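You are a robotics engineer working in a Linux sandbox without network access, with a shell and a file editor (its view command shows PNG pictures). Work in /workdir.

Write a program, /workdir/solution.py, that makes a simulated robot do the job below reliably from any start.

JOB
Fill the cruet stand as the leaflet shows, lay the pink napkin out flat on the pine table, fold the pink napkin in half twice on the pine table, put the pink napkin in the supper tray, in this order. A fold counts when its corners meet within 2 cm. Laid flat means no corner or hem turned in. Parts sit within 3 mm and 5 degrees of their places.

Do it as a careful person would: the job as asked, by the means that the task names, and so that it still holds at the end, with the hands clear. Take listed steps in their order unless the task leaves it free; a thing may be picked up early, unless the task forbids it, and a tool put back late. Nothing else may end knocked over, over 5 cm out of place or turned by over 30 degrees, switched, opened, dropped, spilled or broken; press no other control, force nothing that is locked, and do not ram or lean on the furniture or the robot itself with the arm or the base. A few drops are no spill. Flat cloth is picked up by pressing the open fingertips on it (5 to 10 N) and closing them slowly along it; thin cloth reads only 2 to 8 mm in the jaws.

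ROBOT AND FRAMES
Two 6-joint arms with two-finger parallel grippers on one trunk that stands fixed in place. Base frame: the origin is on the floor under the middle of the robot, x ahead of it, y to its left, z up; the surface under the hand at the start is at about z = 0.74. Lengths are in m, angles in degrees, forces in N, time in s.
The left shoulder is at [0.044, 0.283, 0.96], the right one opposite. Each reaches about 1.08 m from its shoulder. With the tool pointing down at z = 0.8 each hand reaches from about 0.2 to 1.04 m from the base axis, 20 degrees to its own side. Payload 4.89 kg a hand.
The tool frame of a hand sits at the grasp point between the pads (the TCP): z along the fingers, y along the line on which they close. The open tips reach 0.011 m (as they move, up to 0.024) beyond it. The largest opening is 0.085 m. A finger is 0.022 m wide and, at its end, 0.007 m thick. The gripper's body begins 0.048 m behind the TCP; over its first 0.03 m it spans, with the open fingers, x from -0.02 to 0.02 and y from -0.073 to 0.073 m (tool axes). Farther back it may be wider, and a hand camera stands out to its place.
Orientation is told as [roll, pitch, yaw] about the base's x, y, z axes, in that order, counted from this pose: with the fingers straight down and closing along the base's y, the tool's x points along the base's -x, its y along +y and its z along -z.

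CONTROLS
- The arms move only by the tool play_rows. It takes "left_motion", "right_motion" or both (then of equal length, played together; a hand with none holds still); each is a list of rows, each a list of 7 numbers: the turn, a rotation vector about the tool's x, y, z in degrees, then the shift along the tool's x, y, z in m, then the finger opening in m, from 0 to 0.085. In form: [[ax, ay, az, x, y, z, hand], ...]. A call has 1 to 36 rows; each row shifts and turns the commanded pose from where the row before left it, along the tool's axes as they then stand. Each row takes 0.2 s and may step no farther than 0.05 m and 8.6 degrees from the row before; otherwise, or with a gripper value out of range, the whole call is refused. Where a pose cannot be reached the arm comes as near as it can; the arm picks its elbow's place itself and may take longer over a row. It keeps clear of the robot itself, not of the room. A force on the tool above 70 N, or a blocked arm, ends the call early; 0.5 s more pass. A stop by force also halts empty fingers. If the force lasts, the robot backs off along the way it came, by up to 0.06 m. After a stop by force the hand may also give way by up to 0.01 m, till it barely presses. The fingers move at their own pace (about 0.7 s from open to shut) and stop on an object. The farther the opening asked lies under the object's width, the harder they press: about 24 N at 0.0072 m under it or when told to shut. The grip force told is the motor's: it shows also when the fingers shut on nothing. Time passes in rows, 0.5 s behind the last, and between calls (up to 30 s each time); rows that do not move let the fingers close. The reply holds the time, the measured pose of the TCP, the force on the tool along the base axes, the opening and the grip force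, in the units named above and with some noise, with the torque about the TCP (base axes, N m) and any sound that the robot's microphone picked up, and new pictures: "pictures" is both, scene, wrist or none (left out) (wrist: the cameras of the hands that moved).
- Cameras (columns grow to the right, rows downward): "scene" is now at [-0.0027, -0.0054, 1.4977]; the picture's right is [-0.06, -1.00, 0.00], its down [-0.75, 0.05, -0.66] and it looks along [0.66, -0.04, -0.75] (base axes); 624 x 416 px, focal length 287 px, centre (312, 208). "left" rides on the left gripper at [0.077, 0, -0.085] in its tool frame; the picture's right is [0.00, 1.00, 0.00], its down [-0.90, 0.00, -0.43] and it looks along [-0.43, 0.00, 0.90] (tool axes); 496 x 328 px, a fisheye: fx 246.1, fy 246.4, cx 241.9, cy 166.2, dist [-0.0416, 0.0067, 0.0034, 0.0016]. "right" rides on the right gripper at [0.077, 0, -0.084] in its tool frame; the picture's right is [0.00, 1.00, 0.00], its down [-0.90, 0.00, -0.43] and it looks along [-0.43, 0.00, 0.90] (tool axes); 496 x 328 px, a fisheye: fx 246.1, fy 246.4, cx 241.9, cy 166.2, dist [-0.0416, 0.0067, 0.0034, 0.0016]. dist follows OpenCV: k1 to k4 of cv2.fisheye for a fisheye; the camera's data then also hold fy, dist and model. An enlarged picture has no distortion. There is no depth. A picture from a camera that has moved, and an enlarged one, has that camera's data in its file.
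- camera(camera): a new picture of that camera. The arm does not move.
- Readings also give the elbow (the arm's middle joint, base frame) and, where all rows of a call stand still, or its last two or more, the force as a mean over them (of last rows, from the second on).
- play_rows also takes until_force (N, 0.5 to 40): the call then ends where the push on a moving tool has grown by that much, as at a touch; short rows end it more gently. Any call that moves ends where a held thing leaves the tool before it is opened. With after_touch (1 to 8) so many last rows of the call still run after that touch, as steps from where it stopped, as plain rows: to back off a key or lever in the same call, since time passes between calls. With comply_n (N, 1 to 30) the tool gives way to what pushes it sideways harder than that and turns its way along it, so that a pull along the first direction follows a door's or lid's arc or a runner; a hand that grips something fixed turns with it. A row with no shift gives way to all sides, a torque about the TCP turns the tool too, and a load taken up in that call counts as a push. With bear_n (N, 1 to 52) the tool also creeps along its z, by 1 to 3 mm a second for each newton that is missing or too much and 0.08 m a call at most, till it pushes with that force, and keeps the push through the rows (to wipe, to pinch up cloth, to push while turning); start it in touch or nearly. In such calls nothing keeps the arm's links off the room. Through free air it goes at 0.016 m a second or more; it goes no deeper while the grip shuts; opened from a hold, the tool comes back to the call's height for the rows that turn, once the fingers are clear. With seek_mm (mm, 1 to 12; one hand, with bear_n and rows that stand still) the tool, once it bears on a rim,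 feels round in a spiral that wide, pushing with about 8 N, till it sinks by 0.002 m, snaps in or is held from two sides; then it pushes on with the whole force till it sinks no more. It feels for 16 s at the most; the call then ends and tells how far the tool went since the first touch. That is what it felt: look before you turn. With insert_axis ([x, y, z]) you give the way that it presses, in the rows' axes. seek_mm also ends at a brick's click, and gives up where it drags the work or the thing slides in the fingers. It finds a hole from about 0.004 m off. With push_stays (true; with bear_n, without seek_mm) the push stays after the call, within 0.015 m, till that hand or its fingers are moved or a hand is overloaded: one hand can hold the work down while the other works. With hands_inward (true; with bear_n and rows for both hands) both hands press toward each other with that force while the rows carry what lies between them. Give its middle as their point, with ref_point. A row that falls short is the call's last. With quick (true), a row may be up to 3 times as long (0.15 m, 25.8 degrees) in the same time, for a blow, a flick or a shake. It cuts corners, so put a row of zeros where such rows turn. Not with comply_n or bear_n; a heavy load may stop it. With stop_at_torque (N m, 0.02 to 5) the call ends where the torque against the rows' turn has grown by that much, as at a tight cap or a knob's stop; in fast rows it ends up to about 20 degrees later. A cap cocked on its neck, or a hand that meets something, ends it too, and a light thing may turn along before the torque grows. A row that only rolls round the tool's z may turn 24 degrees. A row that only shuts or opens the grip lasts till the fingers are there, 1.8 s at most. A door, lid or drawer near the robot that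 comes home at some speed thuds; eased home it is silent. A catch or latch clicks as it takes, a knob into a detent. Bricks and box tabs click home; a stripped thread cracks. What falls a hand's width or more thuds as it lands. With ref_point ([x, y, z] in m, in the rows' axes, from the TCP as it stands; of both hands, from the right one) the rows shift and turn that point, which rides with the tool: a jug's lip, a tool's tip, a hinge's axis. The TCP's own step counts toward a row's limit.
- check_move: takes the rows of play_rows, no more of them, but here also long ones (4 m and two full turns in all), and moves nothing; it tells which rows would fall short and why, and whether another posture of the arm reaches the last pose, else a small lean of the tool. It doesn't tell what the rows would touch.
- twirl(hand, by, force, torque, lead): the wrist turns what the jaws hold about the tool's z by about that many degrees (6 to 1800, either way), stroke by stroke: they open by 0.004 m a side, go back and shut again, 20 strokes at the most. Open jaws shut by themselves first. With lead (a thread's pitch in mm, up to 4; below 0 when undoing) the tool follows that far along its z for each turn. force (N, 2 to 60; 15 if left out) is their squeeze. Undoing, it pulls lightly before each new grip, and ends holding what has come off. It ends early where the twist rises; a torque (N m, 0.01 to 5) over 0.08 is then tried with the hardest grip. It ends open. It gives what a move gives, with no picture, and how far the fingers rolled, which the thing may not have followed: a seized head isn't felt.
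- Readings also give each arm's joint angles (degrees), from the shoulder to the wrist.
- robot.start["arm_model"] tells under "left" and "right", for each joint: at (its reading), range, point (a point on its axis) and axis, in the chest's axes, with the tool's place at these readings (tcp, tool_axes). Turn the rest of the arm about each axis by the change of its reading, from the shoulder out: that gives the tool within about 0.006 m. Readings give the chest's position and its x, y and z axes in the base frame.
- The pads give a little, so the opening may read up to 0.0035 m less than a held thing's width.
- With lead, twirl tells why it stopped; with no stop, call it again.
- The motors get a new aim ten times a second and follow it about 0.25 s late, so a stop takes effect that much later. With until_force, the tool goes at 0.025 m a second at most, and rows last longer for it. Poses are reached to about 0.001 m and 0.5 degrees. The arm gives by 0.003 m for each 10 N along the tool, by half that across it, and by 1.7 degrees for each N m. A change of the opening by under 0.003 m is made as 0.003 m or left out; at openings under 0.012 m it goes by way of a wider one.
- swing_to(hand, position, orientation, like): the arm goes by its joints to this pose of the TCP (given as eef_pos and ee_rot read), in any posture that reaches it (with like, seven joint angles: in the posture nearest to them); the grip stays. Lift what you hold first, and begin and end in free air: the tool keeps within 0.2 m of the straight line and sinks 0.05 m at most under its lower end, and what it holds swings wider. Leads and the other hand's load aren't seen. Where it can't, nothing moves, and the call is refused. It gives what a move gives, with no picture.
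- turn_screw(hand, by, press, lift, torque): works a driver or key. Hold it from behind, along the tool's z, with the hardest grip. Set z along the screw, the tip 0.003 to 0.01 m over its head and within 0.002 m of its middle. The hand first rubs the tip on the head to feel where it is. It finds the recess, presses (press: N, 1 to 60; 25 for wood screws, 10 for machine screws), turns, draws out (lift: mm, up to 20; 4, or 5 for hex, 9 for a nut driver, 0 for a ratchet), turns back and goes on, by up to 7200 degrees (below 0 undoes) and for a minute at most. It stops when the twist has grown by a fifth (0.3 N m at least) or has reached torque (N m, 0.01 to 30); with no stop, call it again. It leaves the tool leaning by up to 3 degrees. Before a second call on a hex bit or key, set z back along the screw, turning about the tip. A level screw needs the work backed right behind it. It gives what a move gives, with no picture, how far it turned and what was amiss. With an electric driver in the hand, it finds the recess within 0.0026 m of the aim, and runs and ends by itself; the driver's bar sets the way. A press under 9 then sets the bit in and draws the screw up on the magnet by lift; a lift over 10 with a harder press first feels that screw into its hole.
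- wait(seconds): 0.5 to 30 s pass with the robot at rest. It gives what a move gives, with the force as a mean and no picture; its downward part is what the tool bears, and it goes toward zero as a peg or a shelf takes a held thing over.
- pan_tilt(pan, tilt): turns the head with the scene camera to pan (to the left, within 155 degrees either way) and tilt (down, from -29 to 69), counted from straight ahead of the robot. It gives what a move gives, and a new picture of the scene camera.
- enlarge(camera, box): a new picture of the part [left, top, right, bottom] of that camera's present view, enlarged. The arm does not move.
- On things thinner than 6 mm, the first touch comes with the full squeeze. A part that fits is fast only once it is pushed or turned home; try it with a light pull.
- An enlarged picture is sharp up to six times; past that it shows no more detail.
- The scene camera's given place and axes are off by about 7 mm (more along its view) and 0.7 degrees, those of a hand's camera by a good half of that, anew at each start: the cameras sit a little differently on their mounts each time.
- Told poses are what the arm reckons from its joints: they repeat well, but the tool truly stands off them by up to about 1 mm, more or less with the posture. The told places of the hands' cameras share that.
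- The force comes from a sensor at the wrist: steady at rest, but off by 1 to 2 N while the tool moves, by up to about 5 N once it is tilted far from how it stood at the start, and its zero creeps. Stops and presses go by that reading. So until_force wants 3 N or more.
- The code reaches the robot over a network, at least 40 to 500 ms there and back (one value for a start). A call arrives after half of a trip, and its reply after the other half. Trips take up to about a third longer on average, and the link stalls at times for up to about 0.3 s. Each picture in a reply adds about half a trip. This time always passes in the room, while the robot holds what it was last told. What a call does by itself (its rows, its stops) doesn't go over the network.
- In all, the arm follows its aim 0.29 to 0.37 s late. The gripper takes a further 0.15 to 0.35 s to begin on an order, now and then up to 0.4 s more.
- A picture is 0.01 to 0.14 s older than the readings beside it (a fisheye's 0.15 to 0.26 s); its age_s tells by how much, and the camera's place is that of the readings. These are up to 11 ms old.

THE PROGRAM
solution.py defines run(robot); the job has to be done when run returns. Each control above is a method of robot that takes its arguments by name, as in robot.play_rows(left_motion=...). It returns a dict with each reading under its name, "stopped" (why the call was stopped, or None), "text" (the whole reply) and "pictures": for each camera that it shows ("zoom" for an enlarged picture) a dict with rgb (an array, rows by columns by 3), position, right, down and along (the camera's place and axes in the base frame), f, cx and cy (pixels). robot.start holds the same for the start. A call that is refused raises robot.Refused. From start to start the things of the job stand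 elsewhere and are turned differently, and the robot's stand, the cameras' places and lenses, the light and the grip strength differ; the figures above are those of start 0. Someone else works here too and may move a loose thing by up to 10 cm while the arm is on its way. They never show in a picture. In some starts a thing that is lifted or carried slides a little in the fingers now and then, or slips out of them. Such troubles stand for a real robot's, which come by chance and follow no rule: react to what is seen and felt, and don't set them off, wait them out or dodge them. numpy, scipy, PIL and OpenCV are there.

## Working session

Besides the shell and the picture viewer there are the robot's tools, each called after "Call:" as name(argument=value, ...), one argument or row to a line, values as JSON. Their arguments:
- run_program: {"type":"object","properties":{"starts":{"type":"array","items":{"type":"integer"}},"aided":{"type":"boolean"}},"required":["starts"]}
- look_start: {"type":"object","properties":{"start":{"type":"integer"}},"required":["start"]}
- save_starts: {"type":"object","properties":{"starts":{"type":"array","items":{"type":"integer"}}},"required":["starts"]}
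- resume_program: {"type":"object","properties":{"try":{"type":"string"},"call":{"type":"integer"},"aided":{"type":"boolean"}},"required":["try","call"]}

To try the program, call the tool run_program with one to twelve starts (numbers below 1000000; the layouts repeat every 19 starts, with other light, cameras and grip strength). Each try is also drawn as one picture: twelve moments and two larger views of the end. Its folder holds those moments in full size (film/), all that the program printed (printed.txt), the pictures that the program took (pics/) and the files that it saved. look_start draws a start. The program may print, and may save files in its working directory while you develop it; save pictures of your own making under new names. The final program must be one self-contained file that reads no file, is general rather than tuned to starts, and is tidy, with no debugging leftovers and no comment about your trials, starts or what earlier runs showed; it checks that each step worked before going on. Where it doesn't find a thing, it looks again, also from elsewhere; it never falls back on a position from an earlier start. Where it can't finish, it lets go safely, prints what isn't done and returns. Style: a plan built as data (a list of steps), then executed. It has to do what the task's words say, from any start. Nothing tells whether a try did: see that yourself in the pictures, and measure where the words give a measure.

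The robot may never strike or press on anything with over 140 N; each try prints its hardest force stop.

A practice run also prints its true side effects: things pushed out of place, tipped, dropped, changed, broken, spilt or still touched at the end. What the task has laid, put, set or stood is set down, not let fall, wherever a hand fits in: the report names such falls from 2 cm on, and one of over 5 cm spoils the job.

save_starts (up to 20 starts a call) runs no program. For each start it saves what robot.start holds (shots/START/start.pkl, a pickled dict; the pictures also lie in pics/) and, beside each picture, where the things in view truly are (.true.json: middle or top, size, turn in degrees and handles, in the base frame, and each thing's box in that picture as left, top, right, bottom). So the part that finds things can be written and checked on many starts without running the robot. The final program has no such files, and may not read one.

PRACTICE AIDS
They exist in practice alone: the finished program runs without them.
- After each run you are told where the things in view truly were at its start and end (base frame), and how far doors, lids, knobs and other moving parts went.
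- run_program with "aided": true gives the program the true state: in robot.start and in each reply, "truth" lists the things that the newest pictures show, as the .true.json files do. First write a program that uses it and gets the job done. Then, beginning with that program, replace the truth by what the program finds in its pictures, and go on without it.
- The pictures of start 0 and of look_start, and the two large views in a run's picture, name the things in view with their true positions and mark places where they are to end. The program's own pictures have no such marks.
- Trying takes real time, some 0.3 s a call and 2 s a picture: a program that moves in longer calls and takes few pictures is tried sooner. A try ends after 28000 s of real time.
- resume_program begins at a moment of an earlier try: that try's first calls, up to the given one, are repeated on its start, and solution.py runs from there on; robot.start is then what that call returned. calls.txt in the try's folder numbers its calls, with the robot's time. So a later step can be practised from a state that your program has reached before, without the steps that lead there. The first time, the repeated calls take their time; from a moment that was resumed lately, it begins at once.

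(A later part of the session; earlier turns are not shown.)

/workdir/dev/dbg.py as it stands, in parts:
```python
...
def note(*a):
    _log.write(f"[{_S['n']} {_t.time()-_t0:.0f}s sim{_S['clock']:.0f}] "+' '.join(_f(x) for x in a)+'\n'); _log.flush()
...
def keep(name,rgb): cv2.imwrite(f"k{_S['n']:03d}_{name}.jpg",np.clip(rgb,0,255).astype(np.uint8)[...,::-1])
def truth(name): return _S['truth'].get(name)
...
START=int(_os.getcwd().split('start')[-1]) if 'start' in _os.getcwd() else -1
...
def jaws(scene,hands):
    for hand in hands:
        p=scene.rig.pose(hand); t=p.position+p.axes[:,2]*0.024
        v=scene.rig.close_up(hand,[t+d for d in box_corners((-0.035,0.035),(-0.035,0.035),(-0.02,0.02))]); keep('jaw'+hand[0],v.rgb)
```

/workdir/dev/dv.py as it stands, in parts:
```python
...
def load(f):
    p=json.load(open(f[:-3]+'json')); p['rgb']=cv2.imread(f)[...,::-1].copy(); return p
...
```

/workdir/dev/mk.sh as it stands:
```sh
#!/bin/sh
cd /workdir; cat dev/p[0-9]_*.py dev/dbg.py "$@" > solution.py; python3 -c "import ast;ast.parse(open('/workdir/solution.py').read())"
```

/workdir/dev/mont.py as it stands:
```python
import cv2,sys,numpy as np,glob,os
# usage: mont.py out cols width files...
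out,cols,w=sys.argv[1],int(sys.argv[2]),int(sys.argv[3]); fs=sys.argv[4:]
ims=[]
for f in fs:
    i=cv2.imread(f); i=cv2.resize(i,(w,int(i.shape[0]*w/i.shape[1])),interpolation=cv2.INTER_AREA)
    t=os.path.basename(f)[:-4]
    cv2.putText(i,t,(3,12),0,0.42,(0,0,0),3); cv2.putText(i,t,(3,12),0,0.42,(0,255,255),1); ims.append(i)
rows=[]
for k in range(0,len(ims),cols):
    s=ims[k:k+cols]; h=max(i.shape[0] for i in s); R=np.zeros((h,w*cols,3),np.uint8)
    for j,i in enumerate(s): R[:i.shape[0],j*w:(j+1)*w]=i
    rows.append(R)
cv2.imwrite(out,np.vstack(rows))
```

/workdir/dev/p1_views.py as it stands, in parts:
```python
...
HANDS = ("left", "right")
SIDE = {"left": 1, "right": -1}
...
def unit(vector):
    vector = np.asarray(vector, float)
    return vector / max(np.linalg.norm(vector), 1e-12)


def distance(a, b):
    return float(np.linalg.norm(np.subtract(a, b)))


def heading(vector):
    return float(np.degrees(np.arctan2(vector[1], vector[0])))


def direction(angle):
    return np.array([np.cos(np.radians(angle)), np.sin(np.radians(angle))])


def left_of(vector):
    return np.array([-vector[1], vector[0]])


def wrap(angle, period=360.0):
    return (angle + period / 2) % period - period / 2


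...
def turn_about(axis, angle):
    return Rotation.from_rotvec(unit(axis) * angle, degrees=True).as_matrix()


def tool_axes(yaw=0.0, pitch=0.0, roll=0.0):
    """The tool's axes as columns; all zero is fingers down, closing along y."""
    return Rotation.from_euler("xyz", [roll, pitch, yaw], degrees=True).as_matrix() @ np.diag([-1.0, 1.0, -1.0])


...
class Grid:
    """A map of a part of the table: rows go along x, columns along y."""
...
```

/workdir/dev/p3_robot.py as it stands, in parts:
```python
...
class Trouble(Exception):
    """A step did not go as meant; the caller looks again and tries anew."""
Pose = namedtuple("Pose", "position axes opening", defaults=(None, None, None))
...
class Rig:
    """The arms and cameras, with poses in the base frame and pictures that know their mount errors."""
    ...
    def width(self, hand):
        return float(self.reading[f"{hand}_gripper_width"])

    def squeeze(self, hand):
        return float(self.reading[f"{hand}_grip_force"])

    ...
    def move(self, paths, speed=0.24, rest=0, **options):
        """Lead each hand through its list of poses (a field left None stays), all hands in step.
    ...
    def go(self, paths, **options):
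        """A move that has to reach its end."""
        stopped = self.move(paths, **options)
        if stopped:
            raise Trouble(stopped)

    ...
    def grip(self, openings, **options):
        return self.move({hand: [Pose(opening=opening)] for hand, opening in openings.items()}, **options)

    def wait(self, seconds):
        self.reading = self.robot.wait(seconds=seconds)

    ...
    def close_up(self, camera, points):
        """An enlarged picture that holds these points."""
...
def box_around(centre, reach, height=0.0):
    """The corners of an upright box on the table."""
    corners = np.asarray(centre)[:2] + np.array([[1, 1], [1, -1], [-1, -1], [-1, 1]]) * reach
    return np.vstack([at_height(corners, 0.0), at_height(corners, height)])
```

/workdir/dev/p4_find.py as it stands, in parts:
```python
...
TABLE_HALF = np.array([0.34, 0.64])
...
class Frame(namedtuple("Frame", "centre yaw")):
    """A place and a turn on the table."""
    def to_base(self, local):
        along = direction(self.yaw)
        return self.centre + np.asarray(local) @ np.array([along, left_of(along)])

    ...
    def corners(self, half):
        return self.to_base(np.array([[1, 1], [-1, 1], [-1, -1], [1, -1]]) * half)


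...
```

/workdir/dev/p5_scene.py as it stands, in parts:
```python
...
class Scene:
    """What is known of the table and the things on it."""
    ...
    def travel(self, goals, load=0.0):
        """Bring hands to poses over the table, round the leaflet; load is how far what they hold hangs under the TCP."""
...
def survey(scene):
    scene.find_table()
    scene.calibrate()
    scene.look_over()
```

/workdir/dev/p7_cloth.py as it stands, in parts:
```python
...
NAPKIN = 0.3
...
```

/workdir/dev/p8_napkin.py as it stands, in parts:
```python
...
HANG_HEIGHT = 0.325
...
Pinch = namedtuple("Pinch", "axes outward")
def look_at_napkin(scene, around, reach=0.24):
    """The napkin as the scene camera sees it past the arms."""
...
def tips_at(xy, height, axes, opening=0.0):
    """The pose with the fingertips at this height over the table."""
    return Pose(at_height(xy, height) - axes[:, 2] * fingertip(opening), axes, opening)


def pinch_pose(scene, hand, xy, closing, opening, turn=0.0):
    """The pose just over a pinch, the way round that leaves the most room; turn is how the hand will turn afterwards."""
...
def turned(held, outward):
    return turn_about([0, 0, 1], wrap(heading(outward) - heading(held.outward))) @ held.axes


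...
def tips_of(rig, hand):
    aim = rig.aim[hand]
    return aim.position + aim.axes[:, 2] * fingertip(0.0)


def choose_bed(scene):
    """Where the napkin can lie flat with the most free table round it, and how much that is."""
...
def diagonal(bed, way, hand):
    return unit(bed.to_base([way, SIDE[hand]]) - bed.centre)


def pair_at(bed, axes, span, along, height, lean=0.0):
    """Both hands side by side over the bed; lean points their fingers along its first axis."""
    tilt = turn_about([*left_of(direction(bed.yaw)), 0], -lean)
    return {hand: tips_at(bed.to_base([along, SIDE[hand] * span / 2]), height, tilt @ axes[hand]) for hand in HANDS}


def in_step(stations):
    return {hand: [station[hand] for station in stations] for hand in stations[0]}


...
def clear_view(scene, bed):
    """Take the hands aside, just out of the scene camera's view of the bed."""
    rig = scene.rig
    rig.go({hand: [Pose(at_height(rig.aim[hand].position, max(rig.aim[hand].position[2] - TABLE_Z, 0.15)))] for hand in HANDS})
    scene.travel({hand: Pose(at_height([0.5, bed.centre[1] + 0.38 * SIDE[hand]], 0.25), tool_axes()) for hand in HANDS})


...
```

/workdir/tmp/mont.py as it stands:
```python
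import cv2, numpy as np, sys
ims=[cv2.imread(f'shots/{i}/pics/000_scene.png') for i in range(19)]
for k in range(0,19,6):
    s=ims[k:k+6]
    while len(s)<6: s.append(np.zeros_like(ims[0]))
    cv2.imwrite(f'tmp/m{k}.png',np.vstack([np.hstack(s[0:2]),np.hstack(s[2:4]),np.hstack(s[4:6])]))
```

View /workdir/tmp/m.png

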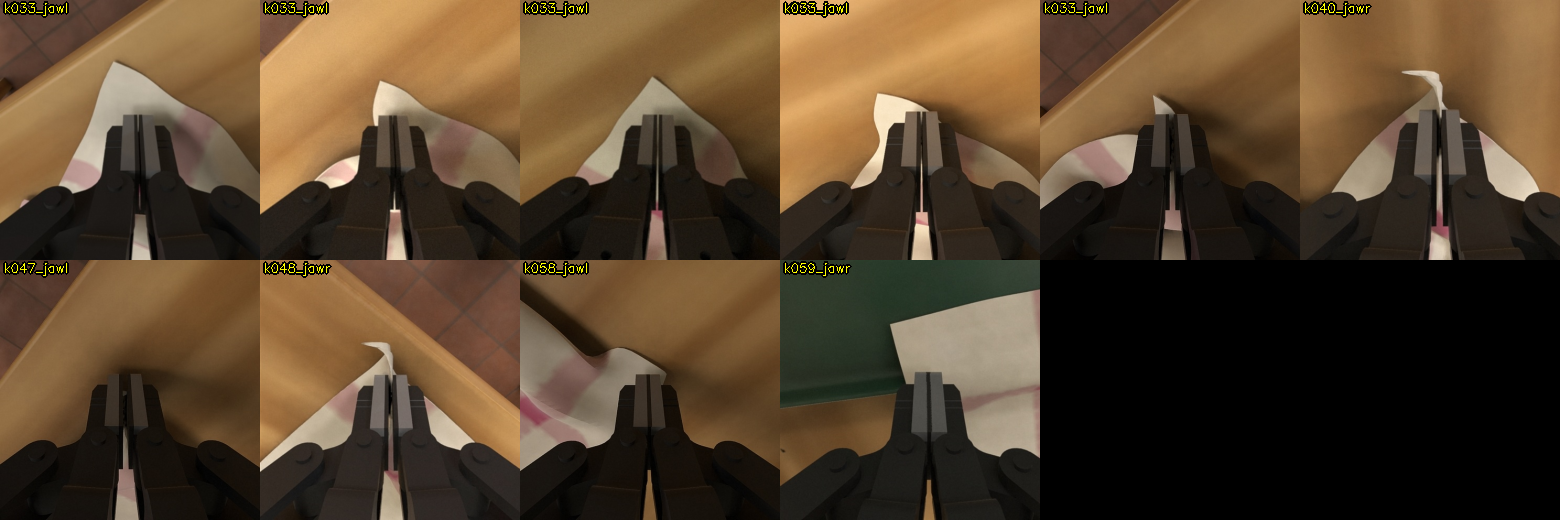

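```bash
cd /workdir; python3 dev/mont.py tmp/m.png 4 400 runs/009_start11/k0{53,72,86}_cloth.jpg runs/009_start4/k053_cloth.jpg;  python3 dev/mont.py tmp/m2.png 6 260 runs/009_start11/k*jaw*.jpg; grep -n bear_n -B1 runs/009_start*/moves.txt | cut -c1-60 | paste - - - | cut -c1-200 | head -20; tail -3 runs/009_start11/moves.txt
```

```text
runs/009_start11/moves.txt-55-30 t50.4 play_rows left_motion	runs/009_start11/moves.txt:56:31 t59.1 play_rows left_motion	--
runs/009_start11/moves.txt-62-37 t68.7 play_rows right_motio	runs/009_start11/moves.txt:63:38 t74.6 play_rows right_motio	--
runs/009_start11/moves.txt-80-55 t107.3 play_rows left_motio	runs/009_start11/moves.txt:81:56 t116.8 play_rows left_motio	--
runs/009_start11/moves.txt-99-74 t148.9 play_rows left_motio	runs/009_start11/moves.txt:100:75 t157.6 play_rows left_moti	--
runs/009_start11/moves.txt-113-88 t177.2 play_rows left_moti	runs/009_start11/moves.txt:114:89 t184.5 play_rows left_moti	--
runs/009_start14/moves.txt-55-30 t56.8 play_rows left_motion	runs/009_start14/moves.txt:56:31 t65.8 play_rows left_motion	--
runs/009_start18/moves.txt-55-30 t54.3 play_rows left_motion	runs/009_start18/moves.txt:56:31 t59.1 play_rows left_motion	--
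runs/009_start2/moves.txt-55-30 t56.5 play_rows left_motion=	runs/009_start2/moves.txt:56:31 t60.9 play_rows left_motion=	--
runs/009_start4/moves.txt-55-30 t52.7 play_rows left_motion=	runs/009_start4/moves.txt:56:31 t61.7 play_rows left_motion=	--
runs/009_start4/moves.txt-62-37 t71.2 play_rows right_motion	runs/009_start4/moves.txt:63:38 t76.2 play_rows right_motion	--
runs/009_start4/moves.txt-80-55 t108.4 play_rows left_motion	runs/009_start4/moves.txt:81:56 t112.6 play_rows left_motion	--
runs/009_start6/moves.txt-55-30 t50.6 play_rows left_motion=	runs/009_start6/moves.txt:56:31 t59.1 play_rows left_motion=	
90 t185.4 play_rows left_motion=1 L [0.5775, 0.0882, 0.779] [0.3, -0.4, 0.0] F[0.3, -0.1, 0.3] w0.0016 g31.6 
91 t185.4 enlarge camera=left box=[144, 134, 322, 283]  
92 t190.0 play_rows left_motion=21 L [0.577, -0.1932, 0.7884] [34.8, 0.3, 0.1] F[0.9, 0.3, -0.8] w0.0016 g31.6 
```

View /workdir/tmp/m.png

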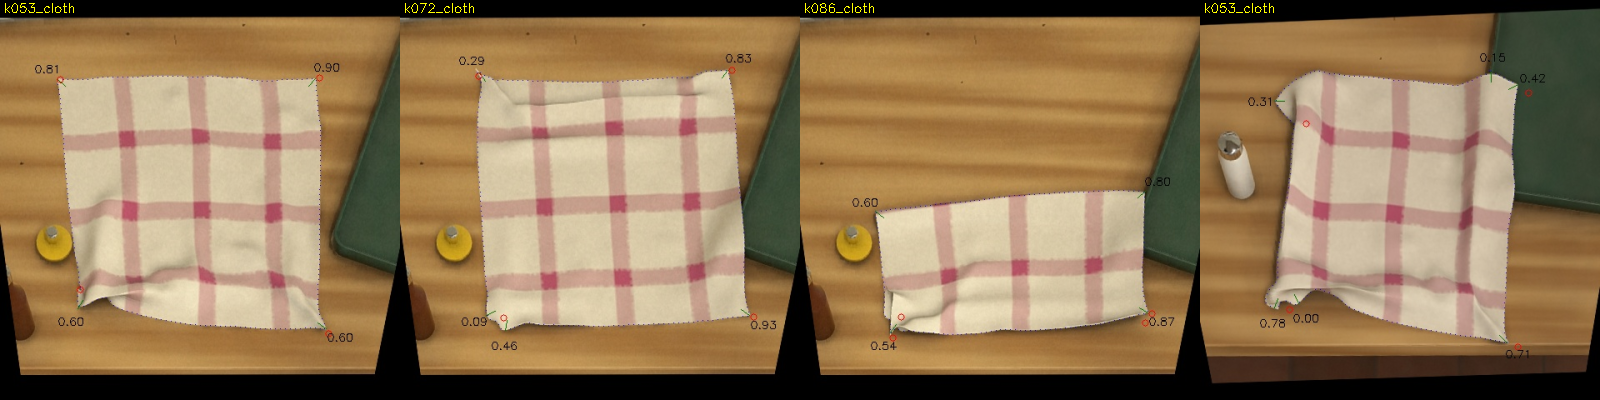

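View /workdir/tmp/m2.png

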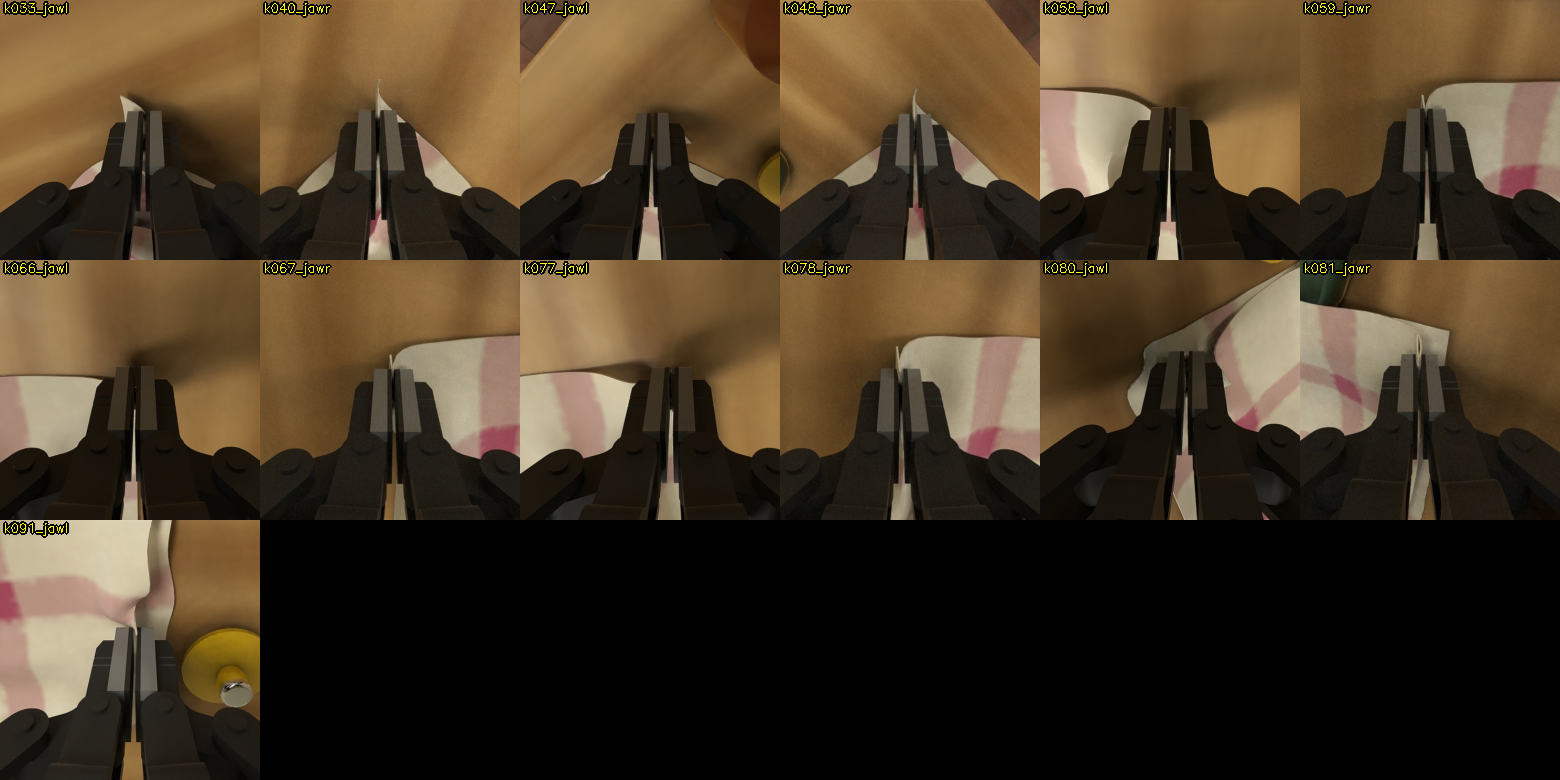

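```bash
cd /workdir; grep -h -o "[0-9]*% lying open" -r runs/00[2-6]*/printed.txt 2>/dev/null | sort -n | tail -3; sed -n 84,88p runs/009_start11/calls.txt | cut -c1-150
cat > dev/xr.py <<'E'
RUN=int(_os.getcwd().split('/')[-1].split('_')[0])
def resumed(robot,base):
    rig=Rig.__new__(Rig); rig.robot=robot; rig.reading=robot.start
    st=_p.load(open(f'/workdir/runs/{base}/state.pkl','rb')); rig.errors=st['errors']
    robot.start=dict(_p.load(open('/workdir/shots/%d/start.pkl'%(START%19),'rb')))
    rig.wait(0.5); robot.start.update({k:v for k,v in rig.reading.items() if k!='pictures'})
    robot.start['pictures']={c:robot.camera(camera=c)['pictures'][c] for c in ('scene','left','right')}
    rig.aim={h:rig.pose(h) for h in HANDS}; rig.lens=dict(robot.start['pictures'])
    scene=Scene(rig); scene.table=Frame(*st['table']); scene.wood=st['wood']
    c=scene.table.corners(TABLE_HALF); scene.grid=Grid(c.min(0),c.max(0),0.004)
    return scene
def own(scene):
    scene.rig.robot.enlarge(camera='scene',box=[200,100,460,300]); return np.array(truth('pink napkin')['own_corners'])
def scoop(scene,hand,edge,inward,opening,beyond,tilt,bias,force=7,steps=5,flip=None):
    """edge: point on the hem; bias 1 = inner finger stays, 0 symmetric, -1 outer stays"""
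    rig=scene.rig
    yaw=min(wrap(heading(inward)+np.array([90,-90])),key=abs)
    axes=turn_about([*left_of(inward),0],-tilt)@tool_axes(yaw)
    mid=edge+inward*(opening/2*np.cos(np.radians(tilt))-beyond)
    pose=tips_at(mid,0.012+(opening/2+0.007)*abs(np.sin(np.radians(tilt))),axes,opening)
    rig.go({hand:[pose._replace(position=pose.position+[0,0,0.1]),pose]},speed=0.2)
    rig.move({hand:[Pose()]*4},bear_n=force)
    p0=rig.pose(hand).position; t0=_S['clock']; y=axes[:,1]*np.sign(axes[:2,1]@inward)
    os_=list(np.linspace(opening,0,steps+1)[1:])
    rig.move({hand:[Pose(p0+y*(bias*(opening-o)/2+0.0003*(i+1)),None,o) for i,o in enumerate(os_)]},rest=3,bear_n=force)
    note('scoop',dict(opening=opening,beyond=beyond,tilt=tilt,bias=bias),'z',p0[2],rig.pose(hand).position[2],'w',rig.width(hand),'g',rig.squeeze(hand),'t',_S['clock']-t0)
    return axes
E
cat > dev/x2.py <<'E'
def _run(robot):
    scene=resumed(robot,'009_start11'); rig=scene.rig
    c=own(scene); note(c)
    v=[dict(opening=0.04,beyond=0.004,tilt=0,bias=0),dict(opening=0.04,beyond=0.004,tilt=8,bias=1),dict(opening=0.04,beyond=0.004,tilt=-8,bias=1),dict(opening=0.04,beyond=0.004,tilt=-8,bias=0)][(RUN-10)%4]
    inward=unit(c[3]-c[2])[:2]; along=-left_of(inward)
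    edge=c[2,:2]+along*0.02
    scoop(scene,'right',edge,inward,**v)
    jaws(scene,['right'])
    rig.move({'right':[Pose(rig.aim['right'].position+[0,0.03,0.06])]},speed=0.08)
    note('w',rig.width('right'),rig.squeeze('right'),own(scene)); jaws(scene,['right'])
    keep('side',rig.close_up('scene',box_around(edge,0.08,0.07)).rgb)
E
ls shots | head -3; ls shots/11; sh dev/mk.sh dev/xr.py dev/x2.py
```

```text
84 168.0 s play_rows
85 172.5 s play_rows
86 172.6 s enlarge
87 175.6 s play_rows
88 177.2 s play_rows
0
1
10
pics
start.pkl
```

Call:
resume_program(
  try="009_start11",
  call=86,
  aided=true,
)

```text
start 11: the program ran to its end; ended at 184 s after 13 calls; force stops 0; side effects: supper napkin is still touched; picture: runs/010_start11/film.png
truly, at the start (base frame, m): cruet stand middle [0.73, 0.506, 0.779], turned 11.0 degrees; salt pot middle [0.561, 0.293, 0.773], turned 1.0 degrees; pepper pot middle [0.511, 0.41, 0.773], turned -54.0 degrees; vinegar bottle middle [0.501, 0.172, 0.789], turned 53.0 degrees; oil bottle middle [0.502, 0.473, 0.789], turned -106.0 degrees; mustard pot middle [0.772, 0.365, 0.761], turned 79.0 degrees; mustard lid middle [0.595, 0.13, 0.753], turned 17.0 degrees; pink napkin middle [0.678, 0.022, 0.758], its own corners [[0.676, 0.105, 0.741], [0.752, 0.014, 0.741], [0.7, -0.103, 0.741], [0.538, 0.028, 0.741]], 29% lying open; pine table top [0.8, 0.03, 0.74], turned -90.0 degrees; supper tray top [0.69, -0.359, 0.744], turned -109.0 degrees
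truly, at the end (base frame, m): cruet stand middle [0.73, 0.506, 0.779], turned 11.0 degrees; salt pot middle [0.561, 0.293, 0.773], turned 1.0 degrees; pepper pot middle [0.511, 0.41, 0.773], turned -54.0 degrees; vinegar bottle middle [0.501, 0.172, 0.789], turned 53.0 degrees; oil bottle middle [0.502, 0.473, 0.789], turned -106.0 degrees; mustard pot middle [0.772, 0.365, 0.761], turned 79.0 degrees; mustard lid middle [0.595, 0.13, 0.753], turned 17.0 degrees; pink napkin middle [0.563, -0.069, 0.749], its own corners [[0.473, 0.072, 0.741], [0.509, -0.182, 0.819], [0.519, -0.234, 0.741], [0.502, 0.064, 0.741]], 47% lying open; pine table top [0.8, 0.03, 0.74], turned -90.0 degrees; supper tray top [0.69, -0.359, 0.744], turned -109.0 degrees; supper tray middle [0.69, -0.359, 0.749], turned -109.0 degrees
```

```bash
cd /workdir; ls runs | tail -3; cat runs/010*/log.txt
```

```text
009_start4
009_start6
010_start11
[0 0s sim0] cwd /workdir/runs/010_start11
[5 420s sim174] [[ 0.487  0.088  0.746]
 [ 0.505 -0.215  0.758]
 [ 0.516 -0.223  0.743]
 [ 0.512  0.078  0.741]]
[8 444s sim182] scoop {'opening': 0.04, 'beyond': 0.004, 'tilt': 0, 'bias': 0} z 0.7656 0.7658 w 0.0016 g 29.2 t 3.7
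[11 455s sim184] w 0.0016 29 [[ 0.473  0.072  0.741]
 [ 0.509 -0.182  0.819]
 [ 0.519 -0.234  0.741]
 [ 0.502  0.064  0.741]]
[13 458s sim184] END
```

```bash
cd /workdir; cat > dev/x2.py <<'E'
def _run(robot):
    scene=resumed(robot,'009_start11'); rig=scene.rig
    c=own(scene); note(c)
    v=[dict(opening=0.04,beyond=-0.014,tilt=0,bias=0),dict(opening=0.04,beyond=0.004,tilt=2,bias=1),dict(opening=0.06,beyond=-0.014,tilt=0,bias=0),dict(opening=0.04,beyond=0.004,tilt=8,bias=0)][(RUN-11)%4]
    inward=unit(c[3]-c[2])[:2]; along=-left_of(inward)
    edge=c[2,:2]+along*0.02
    scoop(scene,'right',edge,inward,**v)
    jaws(scene,['right'])
    rig.move({'right':[Pose(rig.aim['right'].position+[0,0.03,0.06])]},speed=0.08)
    note('w',rig.width('right'),rig.squeeze('right'),own(scene)[1:3].ravel()); jaws(scene,['right'])
    keep('side',rig.close_up('scene',box_around(edge,0.08,0.07)).rgb)
E
sh dev/mk.sh dev/xr.py dev/x2.py
```

```text
(no output)
```

Call:
resume_program(
  try="009_start11",
  call=86,
  aided=true,
)

```text
start 11: the program ran to its end; ended at 184 s after 13 calls; force stops 0; side effects: supper napkin is still touched; picture: runs/011_start11/film.png
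truly, at the start (base frame, m): cruet stand middle [0.73, 0.506, 0.779], turned 11.0 degrees; salt pot middle [0.561, 0.293, 0.773], turned 1.0 degrees; pepper pot middle [0.511, 0.41, 0.773], turned -54.0 degrees; vinegar bottle middle [0.501, 0.172, 0.789], turned 53.0 degrees; oil bottle middle [0.502, 0.473, 0.789], turned -106.0 degrees; mustard pot middle [0.772, 0.365, 0.761], turned 79.0 degrees; mustard lid middle [0.595, 0.13, 0.753], turned 17.0 degrees; pink napkin middle [0.678, 0.022, 0.758], its own corners [[0.676, 0.105, 0.741], [0.752, 0.014, 0.741], [0.7, -0.103, 0.741], [0.538, 0.028, 0.741]], 29% lying open; pine table top [0.8, 0.03, 0.74], turned -90.0 degrees; supper tray top [0.69, -0.359, 0.744], turned -109.0 degrees
truly, at the end (base frame, m): cruet stand middle [0.73, 0.506, 0.779], turned 11.0 degrees; salt pot middle [0.561, 0.293, 0.773], turned 1.0 degrees; pepper pot middle [0.511, 0.41, 0.773], turned -54.0 degrees; vinegar bottle middle [0.501, 0.172, 0.789], turned 53.0 degrees; oil bottle middle [0.502, 0.473, 0.789], turned -106.0 degrees; mustard pot middle [0.772, 0.365, 0.761], turned 79.0 degrees; mustard lid middle [0.595, 0.13, 0.753], turned 17.0 degrees; pink napkin middle [0.566, -0.064, 0.75], its own corners [[0.475, 0.073, 0.741], [0.523, -0.174, 0.814], [0.517, -0.229, 0.743], [0.509, 0.069, 0.741]], 47% lying open; pine table top [0.8, 0.03, 0.74], turned -90.0 degrees; supper tray top [0.69, -0.359, 0.744], turned -109.0 degrees; supper tray middle [0.69, -0.359, 0.749], turned -109.0 degrees
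```

Call:
resume_program(
  try="009_start11",
  call=86,
  aided=true,
)

```text
start 11: the program ran to its end; ended at 183 s after 13 calls; force stops 0; side effects: supper napkin is still touched; picture: runs/012_start11/film.png
truly, at the start (base frame, m): cruet stand middle [0.73, 0.506, 0.779], turned 11.0 degrees; salt pot middle [0.561, 0.293, 0.773], turned 1.0 degrees; pepper pot middle [0.511, 0.41, 0.773], turned -54.0 degrees; vinegar bottle middle [0.501, 0.172, 0.789], turned 53.0 degrees; oil bottle middle [0.502, 0.473, 0.789], turned -106.0 degrees; mustard pot middle [0.772, 0.365, 0.761], turned 79.0 degrees; mustard lid middle [0.595, 0.13, 0.753], turned 17.0 degrees; pink napkin middle [0.678, 0.022, 0.758], its own corners [[0.676, 0.105, 0.741], [0.752, 0.014, 0.741], [0.7, -0.103, 0.741], [0.538, 0.028, 0.741]], 29% lying open; pine table top [0.8, 0.03, 0.74], turned -90.0 degrees; supper tray top [0.69, -0.359, 0.744], turned -109.0 degrees
truly, at the end (base frame, m): cruet stand middle [0.73, 0.506, 0.779], turned 11.0 degrees; salt pot middle [0.561, 0.293, 0.773], turned 1.0 degrees; pepper pot middle [0.511, 0.41, 0.773], turned -54.0 degrees; vinegar bottle middle [0.501, 0.172, 0.789], turned 53.0 degrees; oil bottle middle [0.502, 0.473, 0.789], turned -106.0 degrees; mustard pot middle [0.772, 0.365, 0.761], turned 79.0 degrees; mustard lid middle [0.595, 0.13, 0.753], turned 17.0 degrees; pink napkin middle [0.57, -0.054, 0.748], its own corners [[0.487, 0.088, 0.745], [0.512, -0.164, 0.811], [0.518, -0.215, 0.744], [0.512, 0.078, 0.741]], 48% lying open; pine table top [0.8, 0.03, 0.74], turned -90.0 degrees; supper tray top [0.69, -0.359, 0.744], turned -109.0 degrees; supper tray middle [0.69, -0.359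, 0.749], turned -109.0 degrees
```

Call:
resume_program(
  try="009_start11",
  call=86,
  aided=true,
)

```text
start 11: the program ran to its end; ended at 184 s after 13 calls; force stops 0; side effects: supper napkin is still touched; picture: runs/013_start11/film.png
truly, at the start (base frame, m): cruet stand middle [0.73, 0.506, 0.779], turned 11.0 degrees; salt pot middle [0.561, 0.293, 0.773], turned 1.0 degrees; pepper pot middle [0.511, 0.41, 0.773], turned -54.0 degrees; vinegar bottle middle [0.501, 0.172, 0.789], turned 53.0 degrees; oil bottle middle [0.502, 0.473, 0.789], turned -106.0 degrees; mustard pot middle [0.772, 0.365, 0.761], turned 79.0 degrees; mustard lid middle [0.595, 0.13, 0.753], turned 17.0 degrees; pink napkin middle [0.678, 0.022, 0.758], its own corners [[0.676, 0.105, 0.741], [0.752, 0.014, 0.741], [0.7, -0.103, 0.741], [0.538, 0.028, 0.741]], 29% lying open; pine table top [0.8, 0.03, 0.74], turned -90.0 degrees; supper tray top [0.69, -0.359, 0.744], turned -109.0 degrees
truly, at the end (base frame, m): cruet stand middle [0.73, 0.506, 0.779], turned 11.0 degrees; salt pot middle [0.561, 0.293, 0.773], turned 1.0 degrees; pepper pot middle [0.511, 0.41, 0.773], turned -54.0 degrees; vinegar bottle middle [0.501, 0.172, 0.789], turned 53.0 degrees; oil bottle middle [0.502, 0.473, 0.789], turned -106.0 degrees; mustard pot middle [0.772, 0.365, 0.761], turned 79.0 degrees; mustard lid middle [0.595, 0.13, 0.753], turned 17.0 degrees; pink napkin middle [0.561, -0.066, 0.758], its own corners [[0.474, 0.066, 0.743], [0.502, -0.172, 0.797], [0.515, -0.167, 0.773], [0.501, 0.058, 0.741]], 41% lying open; pine table top [0.8, 0.03, 0.74], turned -90.0 degrees; supper tray top [0.69, -0.359, 0.744], turned -109.0 degrees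; supper tray middle [0.69, -0.359, 0.749], turned -109.0 degrees
```

Call:
resume_program(
  try="009_start11",
  call=86,
  aided=true,
)

```text
start 11: the program ran to its end; ended at 188 s after 13 calls; force stops 0; side effects: supper napkin is still touched; picture: runs/014_start11/film.png
truly, at the start (base frame, m): cruet stand middle [0.73, 0.506, 0.779], turned 11.0 degrees; salt pot middle [0.561, 0.293, 0.773], turned 1.0 degrees; pepper pot middle [0.511, 0.41, 0.773], turned -54.0 degrees; vinegar bottle middle [0.501, 0.172, 0.789], turned 53.0 degrees; oil bottle middle [0.502, 0.473, 0.789], turned -106.0 degrees; mustard pot middle [0.772, 0.365, 0.761], turned 79.0 degrees; mustard lid middle [0.595, 0.13, 0.753], turned 17.0 degrees; pink napkin middle [0.678, 0.022, 0.758], its own corners [[0.676, 0.105, 0.741], [0.752, 0.014, 0.741], [0.7, -0.103, 0.741], [0.538, 0.028, 0.741]], 29% lying open; pine table top [0.8, 0.03, 0.74], turned -90.0 degrees; supper tray top [0.69, -0.359, 0.744], turned -109.0 degrees
truly, at the end (base frame, m): cruet stand middle [0.73, 0.506, 0.779], turned 11.0 degrees; salt pot middle [0.561, 0.293, 0.773], turned 1.0 degrees; pepper pot middle [0.511, 0.41, 0.773], turned -54.0 degrees; vinegar bottle middle [0.501, 0.172, 0.789], turned 53.0 degrees; oil bottle middle [0.502, 0.473, 0.789], turned -106.0 degrees; mustard pot middle [0.772, 0.365, 0.761], turned 79.0 degrees; mustard lid middle [0.595, 0.13, 0.753], turned 17.0 degrees; pink napkin middle [0.571, -0.058, 0.744], its own corners [[0.486, 0.088, 0.746], [0.498, -0.182, 0.784], [0.517, -0.22, 0.746], [0.512, 0.078, 0.741]], 48% lying open; pine table top [0.8, 0.03, 0.74], turned -90.0 degrees; supper tray top [0.69, -0.359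, 0.744], turned -109.0 degrees; supper tray middle [0.69, -0.359, 0.749], turned -109.0 degrees
```

```bash
cd /workdir; grep -h -E "scoop|\] w " runs/01[1-4]*/log.txt; python3 dev/mont.py tmp/m.png 6 260 runs/01[0-4]*/k*.jpg
```

```text
[8 28s sim182] scoop {'opening': 0.04, 'beyond': -0.014, 'tilt': 0, 'bias': 0} z 0.7648 0.766 w 0.0021 g 24.3 t 3.7
[11 38s sim184] w 0.0021 24.1 [ 0.523 -0.174  0.814  0.517 -0.229  0.743]
[8 15s sim180] scoop {'opening': 0.04, 'beyond': 0.004, 'tilt': 2, 'bias': 1} z 0.766 0.7658 w 0.0016 g 27.8 t 2.3
[11 21s sim182] w 0.0016 28 [ 0.512 -0.164  0.811  0.518 -0.215  0.744]
[8 23s sim182] scoop {'opening': 0.06, 'beyond': -0.014, 'tilt': 0, 'bias': 0} z 0.7614 0.766 w 0.0037 g 9.4 t 3.9
[11 31s sim184] w 0.0032 9.6 [ 0.502 -0.172  0.797  0.515 -0.167  0.773]
[8 28s sim186] scoop {'opening': 0.04, 'beyond': 0.004, 'tilt': 8, 'bias': 0} z 0.7686 0.7662 w 0.0071 g 5.4 t 8.5
[11 34s sim188] w 0.0016 28.4 [ 0.498 -0.182  0.784  0.517 -0.22   0.746]
```

View /workdir/tmp/m.png

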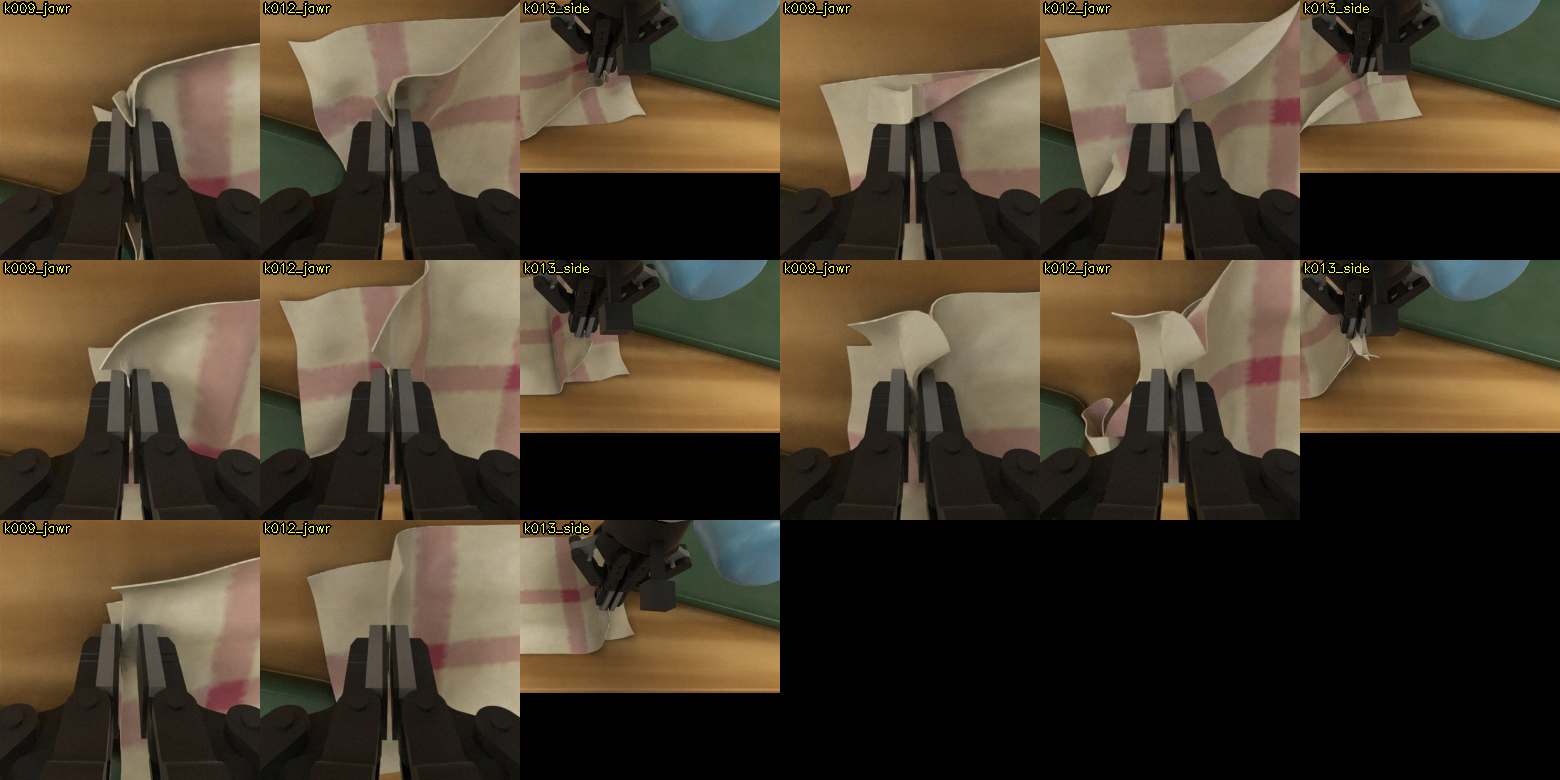

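```bash
cd /workdir; cat > dev/x3.py <<'E'
V=[dict(slant=0,opening=0.03,inset=0.017,h=0.02,mode='air'),dict(slant=0,opening=0.024,inset=0.015,h=0.02,mode='air'),
   dict(slant=45,opening=0.03,inset=0.02,h=0.025,mode='air'),dict(slant=-45,opening=0.03,inset=0.02,h=0.02,mode='air'),
   dict(slant=0,opening=0.03,inset=0.017,h=0.007,mode='air'),dict(slant=0,opening=0.03,inset=0.026,h=0.012,mode='spread')][(START//19)%6]
note(V)
def do_pinch(scene,poses,force=7):
    rig=scene.rig
    scene.travel({h:p._replace(position=p.position+[0,0,0.06]) for h,p in poses.items()})
    rig.go({h:[p] for h,p in poses.items()},speed=0.12)
    t0=_S['clock']
    rig.move({h:[Pose()]*4+[Pose(p.position+p.axes[:,0]*0.0003*(i+1),None,o) for i,o in enumerate(np.linspace(p.opening,0.007,5)[1:])] for h,p in poses.items()},rest=1,bear_n=force)
    w0=[rig.width(h) for h in poses]
    rig.grip({h:0.0 for h in poses})
    rig.go({h:[Pose(rig.aim[h].position+[0,0,0.012])] for h in poses},speed=0.06)
    note('  pinch',w0,[(rig.width(h),rig.squeeze(h)) for h in poses],'t',_S['clock']-t0)
    return [h for h in poses if rig.width(h)>=0.0012]
def grab(scene,idx,outwards,slant,opening,inset,inwards=None,**_):
    held={}
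    for k in range(3):
        c=own(scene); poses={}; ins={}
        for h,i in idx.items():
            if h in held: continue
            inw=unit((c.mean(0)-c[i])[:2]) if inwards is None else inwards[h]; ins[h]=inw
            closing=direction(heading(inw)+slant*np.sign(inw[0]*-inw[1]))
            poses[h]=pinch_pose(scene,h,c[i,:2]+(inset+0.004*k)*inw,closing,opening+0.008*k,wrap(heading(outwards[h])-heading(-inw)))
        for h in do_pinch(scene,poses): held[h]=Pinch(poses[h].axes,-ins[h])
        if len(held)==len(idx): return held
        scene.rig.grip({h:0.04 for h in idx if h not in held})
    raise Trouble('no pinch')
def lay(scene,held,bed,way,h=0.02,mode='air',span0=0.24,**_):
    rig=scene.rig
    axes={hand:turned(held[hand],diagonal(bed,way,hand)) for hand in HANDS}
    tips={hand:tips_of(rig,hand) for hand in HANDS}
    span=min(distance(*tips.values()),span0)
    start,end=-way*(NAPKIN/2+0.035),way*(NAPKIN/2-0.02)
    lean=20 if way<0 else 0
    rig.go(in_step([pair_at(bed,axes,span,0,0.2),pair_at(bed,axes,span,0,HANG_HEIGHT)]),speed=0.2)
    stopped=rig.move(in_step([pair_at(bed,axes,0.30,0,HANG_HEIGHT)]),speed=0.01,until_force=3)
    span=distance(*(tips_of(rig,hand) for hand in HANDS)); note('  taut',span,bool(stopped)); span-=0.006
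    rig.go(in_step([pair_at(bed,axes,span,0,HANG_HEIGHT),pair_at(bed,axes,span,start,HANG_HEIGHT,lean)]),speed=0.15,rest=3)
    rig.go(in_step([pair_at(bed,axes,span,start+way*0.005,0.29,lean),pair_at(bed,axes,span,end-way*0.04,0.03),pair_at(bed,axes,span,end,h)]),speed=0.14)
    if mode=='spread':
        rig.go({hand:[Pose(rig.aim[hand].position-[0,0,h-0.003]-np.append(diagonal(bed,way,hand),0)*0.008)] for hand in HANDS},speed=0.05)
        p={hand:rig.aim[hand].position for hand in HANDS}
        rig.move({hand:[Pose()]*3+[Pose(p[hand]+np.append(diagonal(bed,way,hand),0)*o*0.7,None,o) for o in (0.008,0.016,0.024,0.032)] for hand in HANDS},rest=2,bear_n=4)
    else: rig.grip({hand:0.05 for hand in HANDS})
    rig.go({hand:[Pose(rig.aim[hand].position+[0,0,0.06])] for hand in HANDS},speed=0.1)
def report(scene,tag):
    clear_view(scene,scene.bed); c=own(scene); n=truth('pink napkin')
    note('RES',tag,'open',n['lies_open'],'top',n['top_z'],'sides',np.linalg.norm(c-np.roll(c,1,0),axis=1).round(3),'z',c[:,2]); look_at_napkin(scene,scene.bed.centre,0.2); return c
def _run(robot):
    scene=Scene(Rig(robot)); rig=scene.rig; survey(scene)
    bed,_=choose_bed(scene); scene.bed=bed
    cloth=look_at_napkin(scene,scene.cloth.mean(0),0.18); c=own(scene)
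    first=min(cloth.corners,key=lambda k:distance(k.tip,c[3,:2]))
    outwards={hand:diagonal(bed,-1,hand) for hand in HANDS}
    held=grab(scene,{'left':3},outwards,0,0.03,0.018,{'left':first.inward})
    goal=c[2,:2]+0.235*unit(unit(c[3,:2]-c[2,:2])+[0.3,1.0])
    rig.go({'left':[tips_at(goal,0.03,turned(held['left'],outwards['left']))]},speed=0.1)
    cloth=look_at_napkin(scene,cloth.centre,0.2); c=own(scene); second=min(cloth.corners,key=lambda k:distance(k.tip,c[2,:2]))
    held.update(grab(scene,{'right':2},outwards,0,0.03,0.018,{'right':second.inward}))
    lay(scene,held,bed,-1,span0=0.22); c=report(scene,'heap')
    for k in range(5):
        way=1 if k%2==0 else -1
        idx={h:int(np.argmin(np.linalg.norm(c[:,:2]-bed.to_base([0.17*way,0.17*SIDE[h]]),axis=1))) for h in HANDS}
        held=grab(scene,idx,{h:diagonal(bed,way,h) for h in HANDS},**V)
        lay(scene,held,bed,way,span0=0.25,**V); c=report(scene,k)
E
sh dev/mk.sh dev/xr.py dev/x3.py
```

```text
(no output)
```

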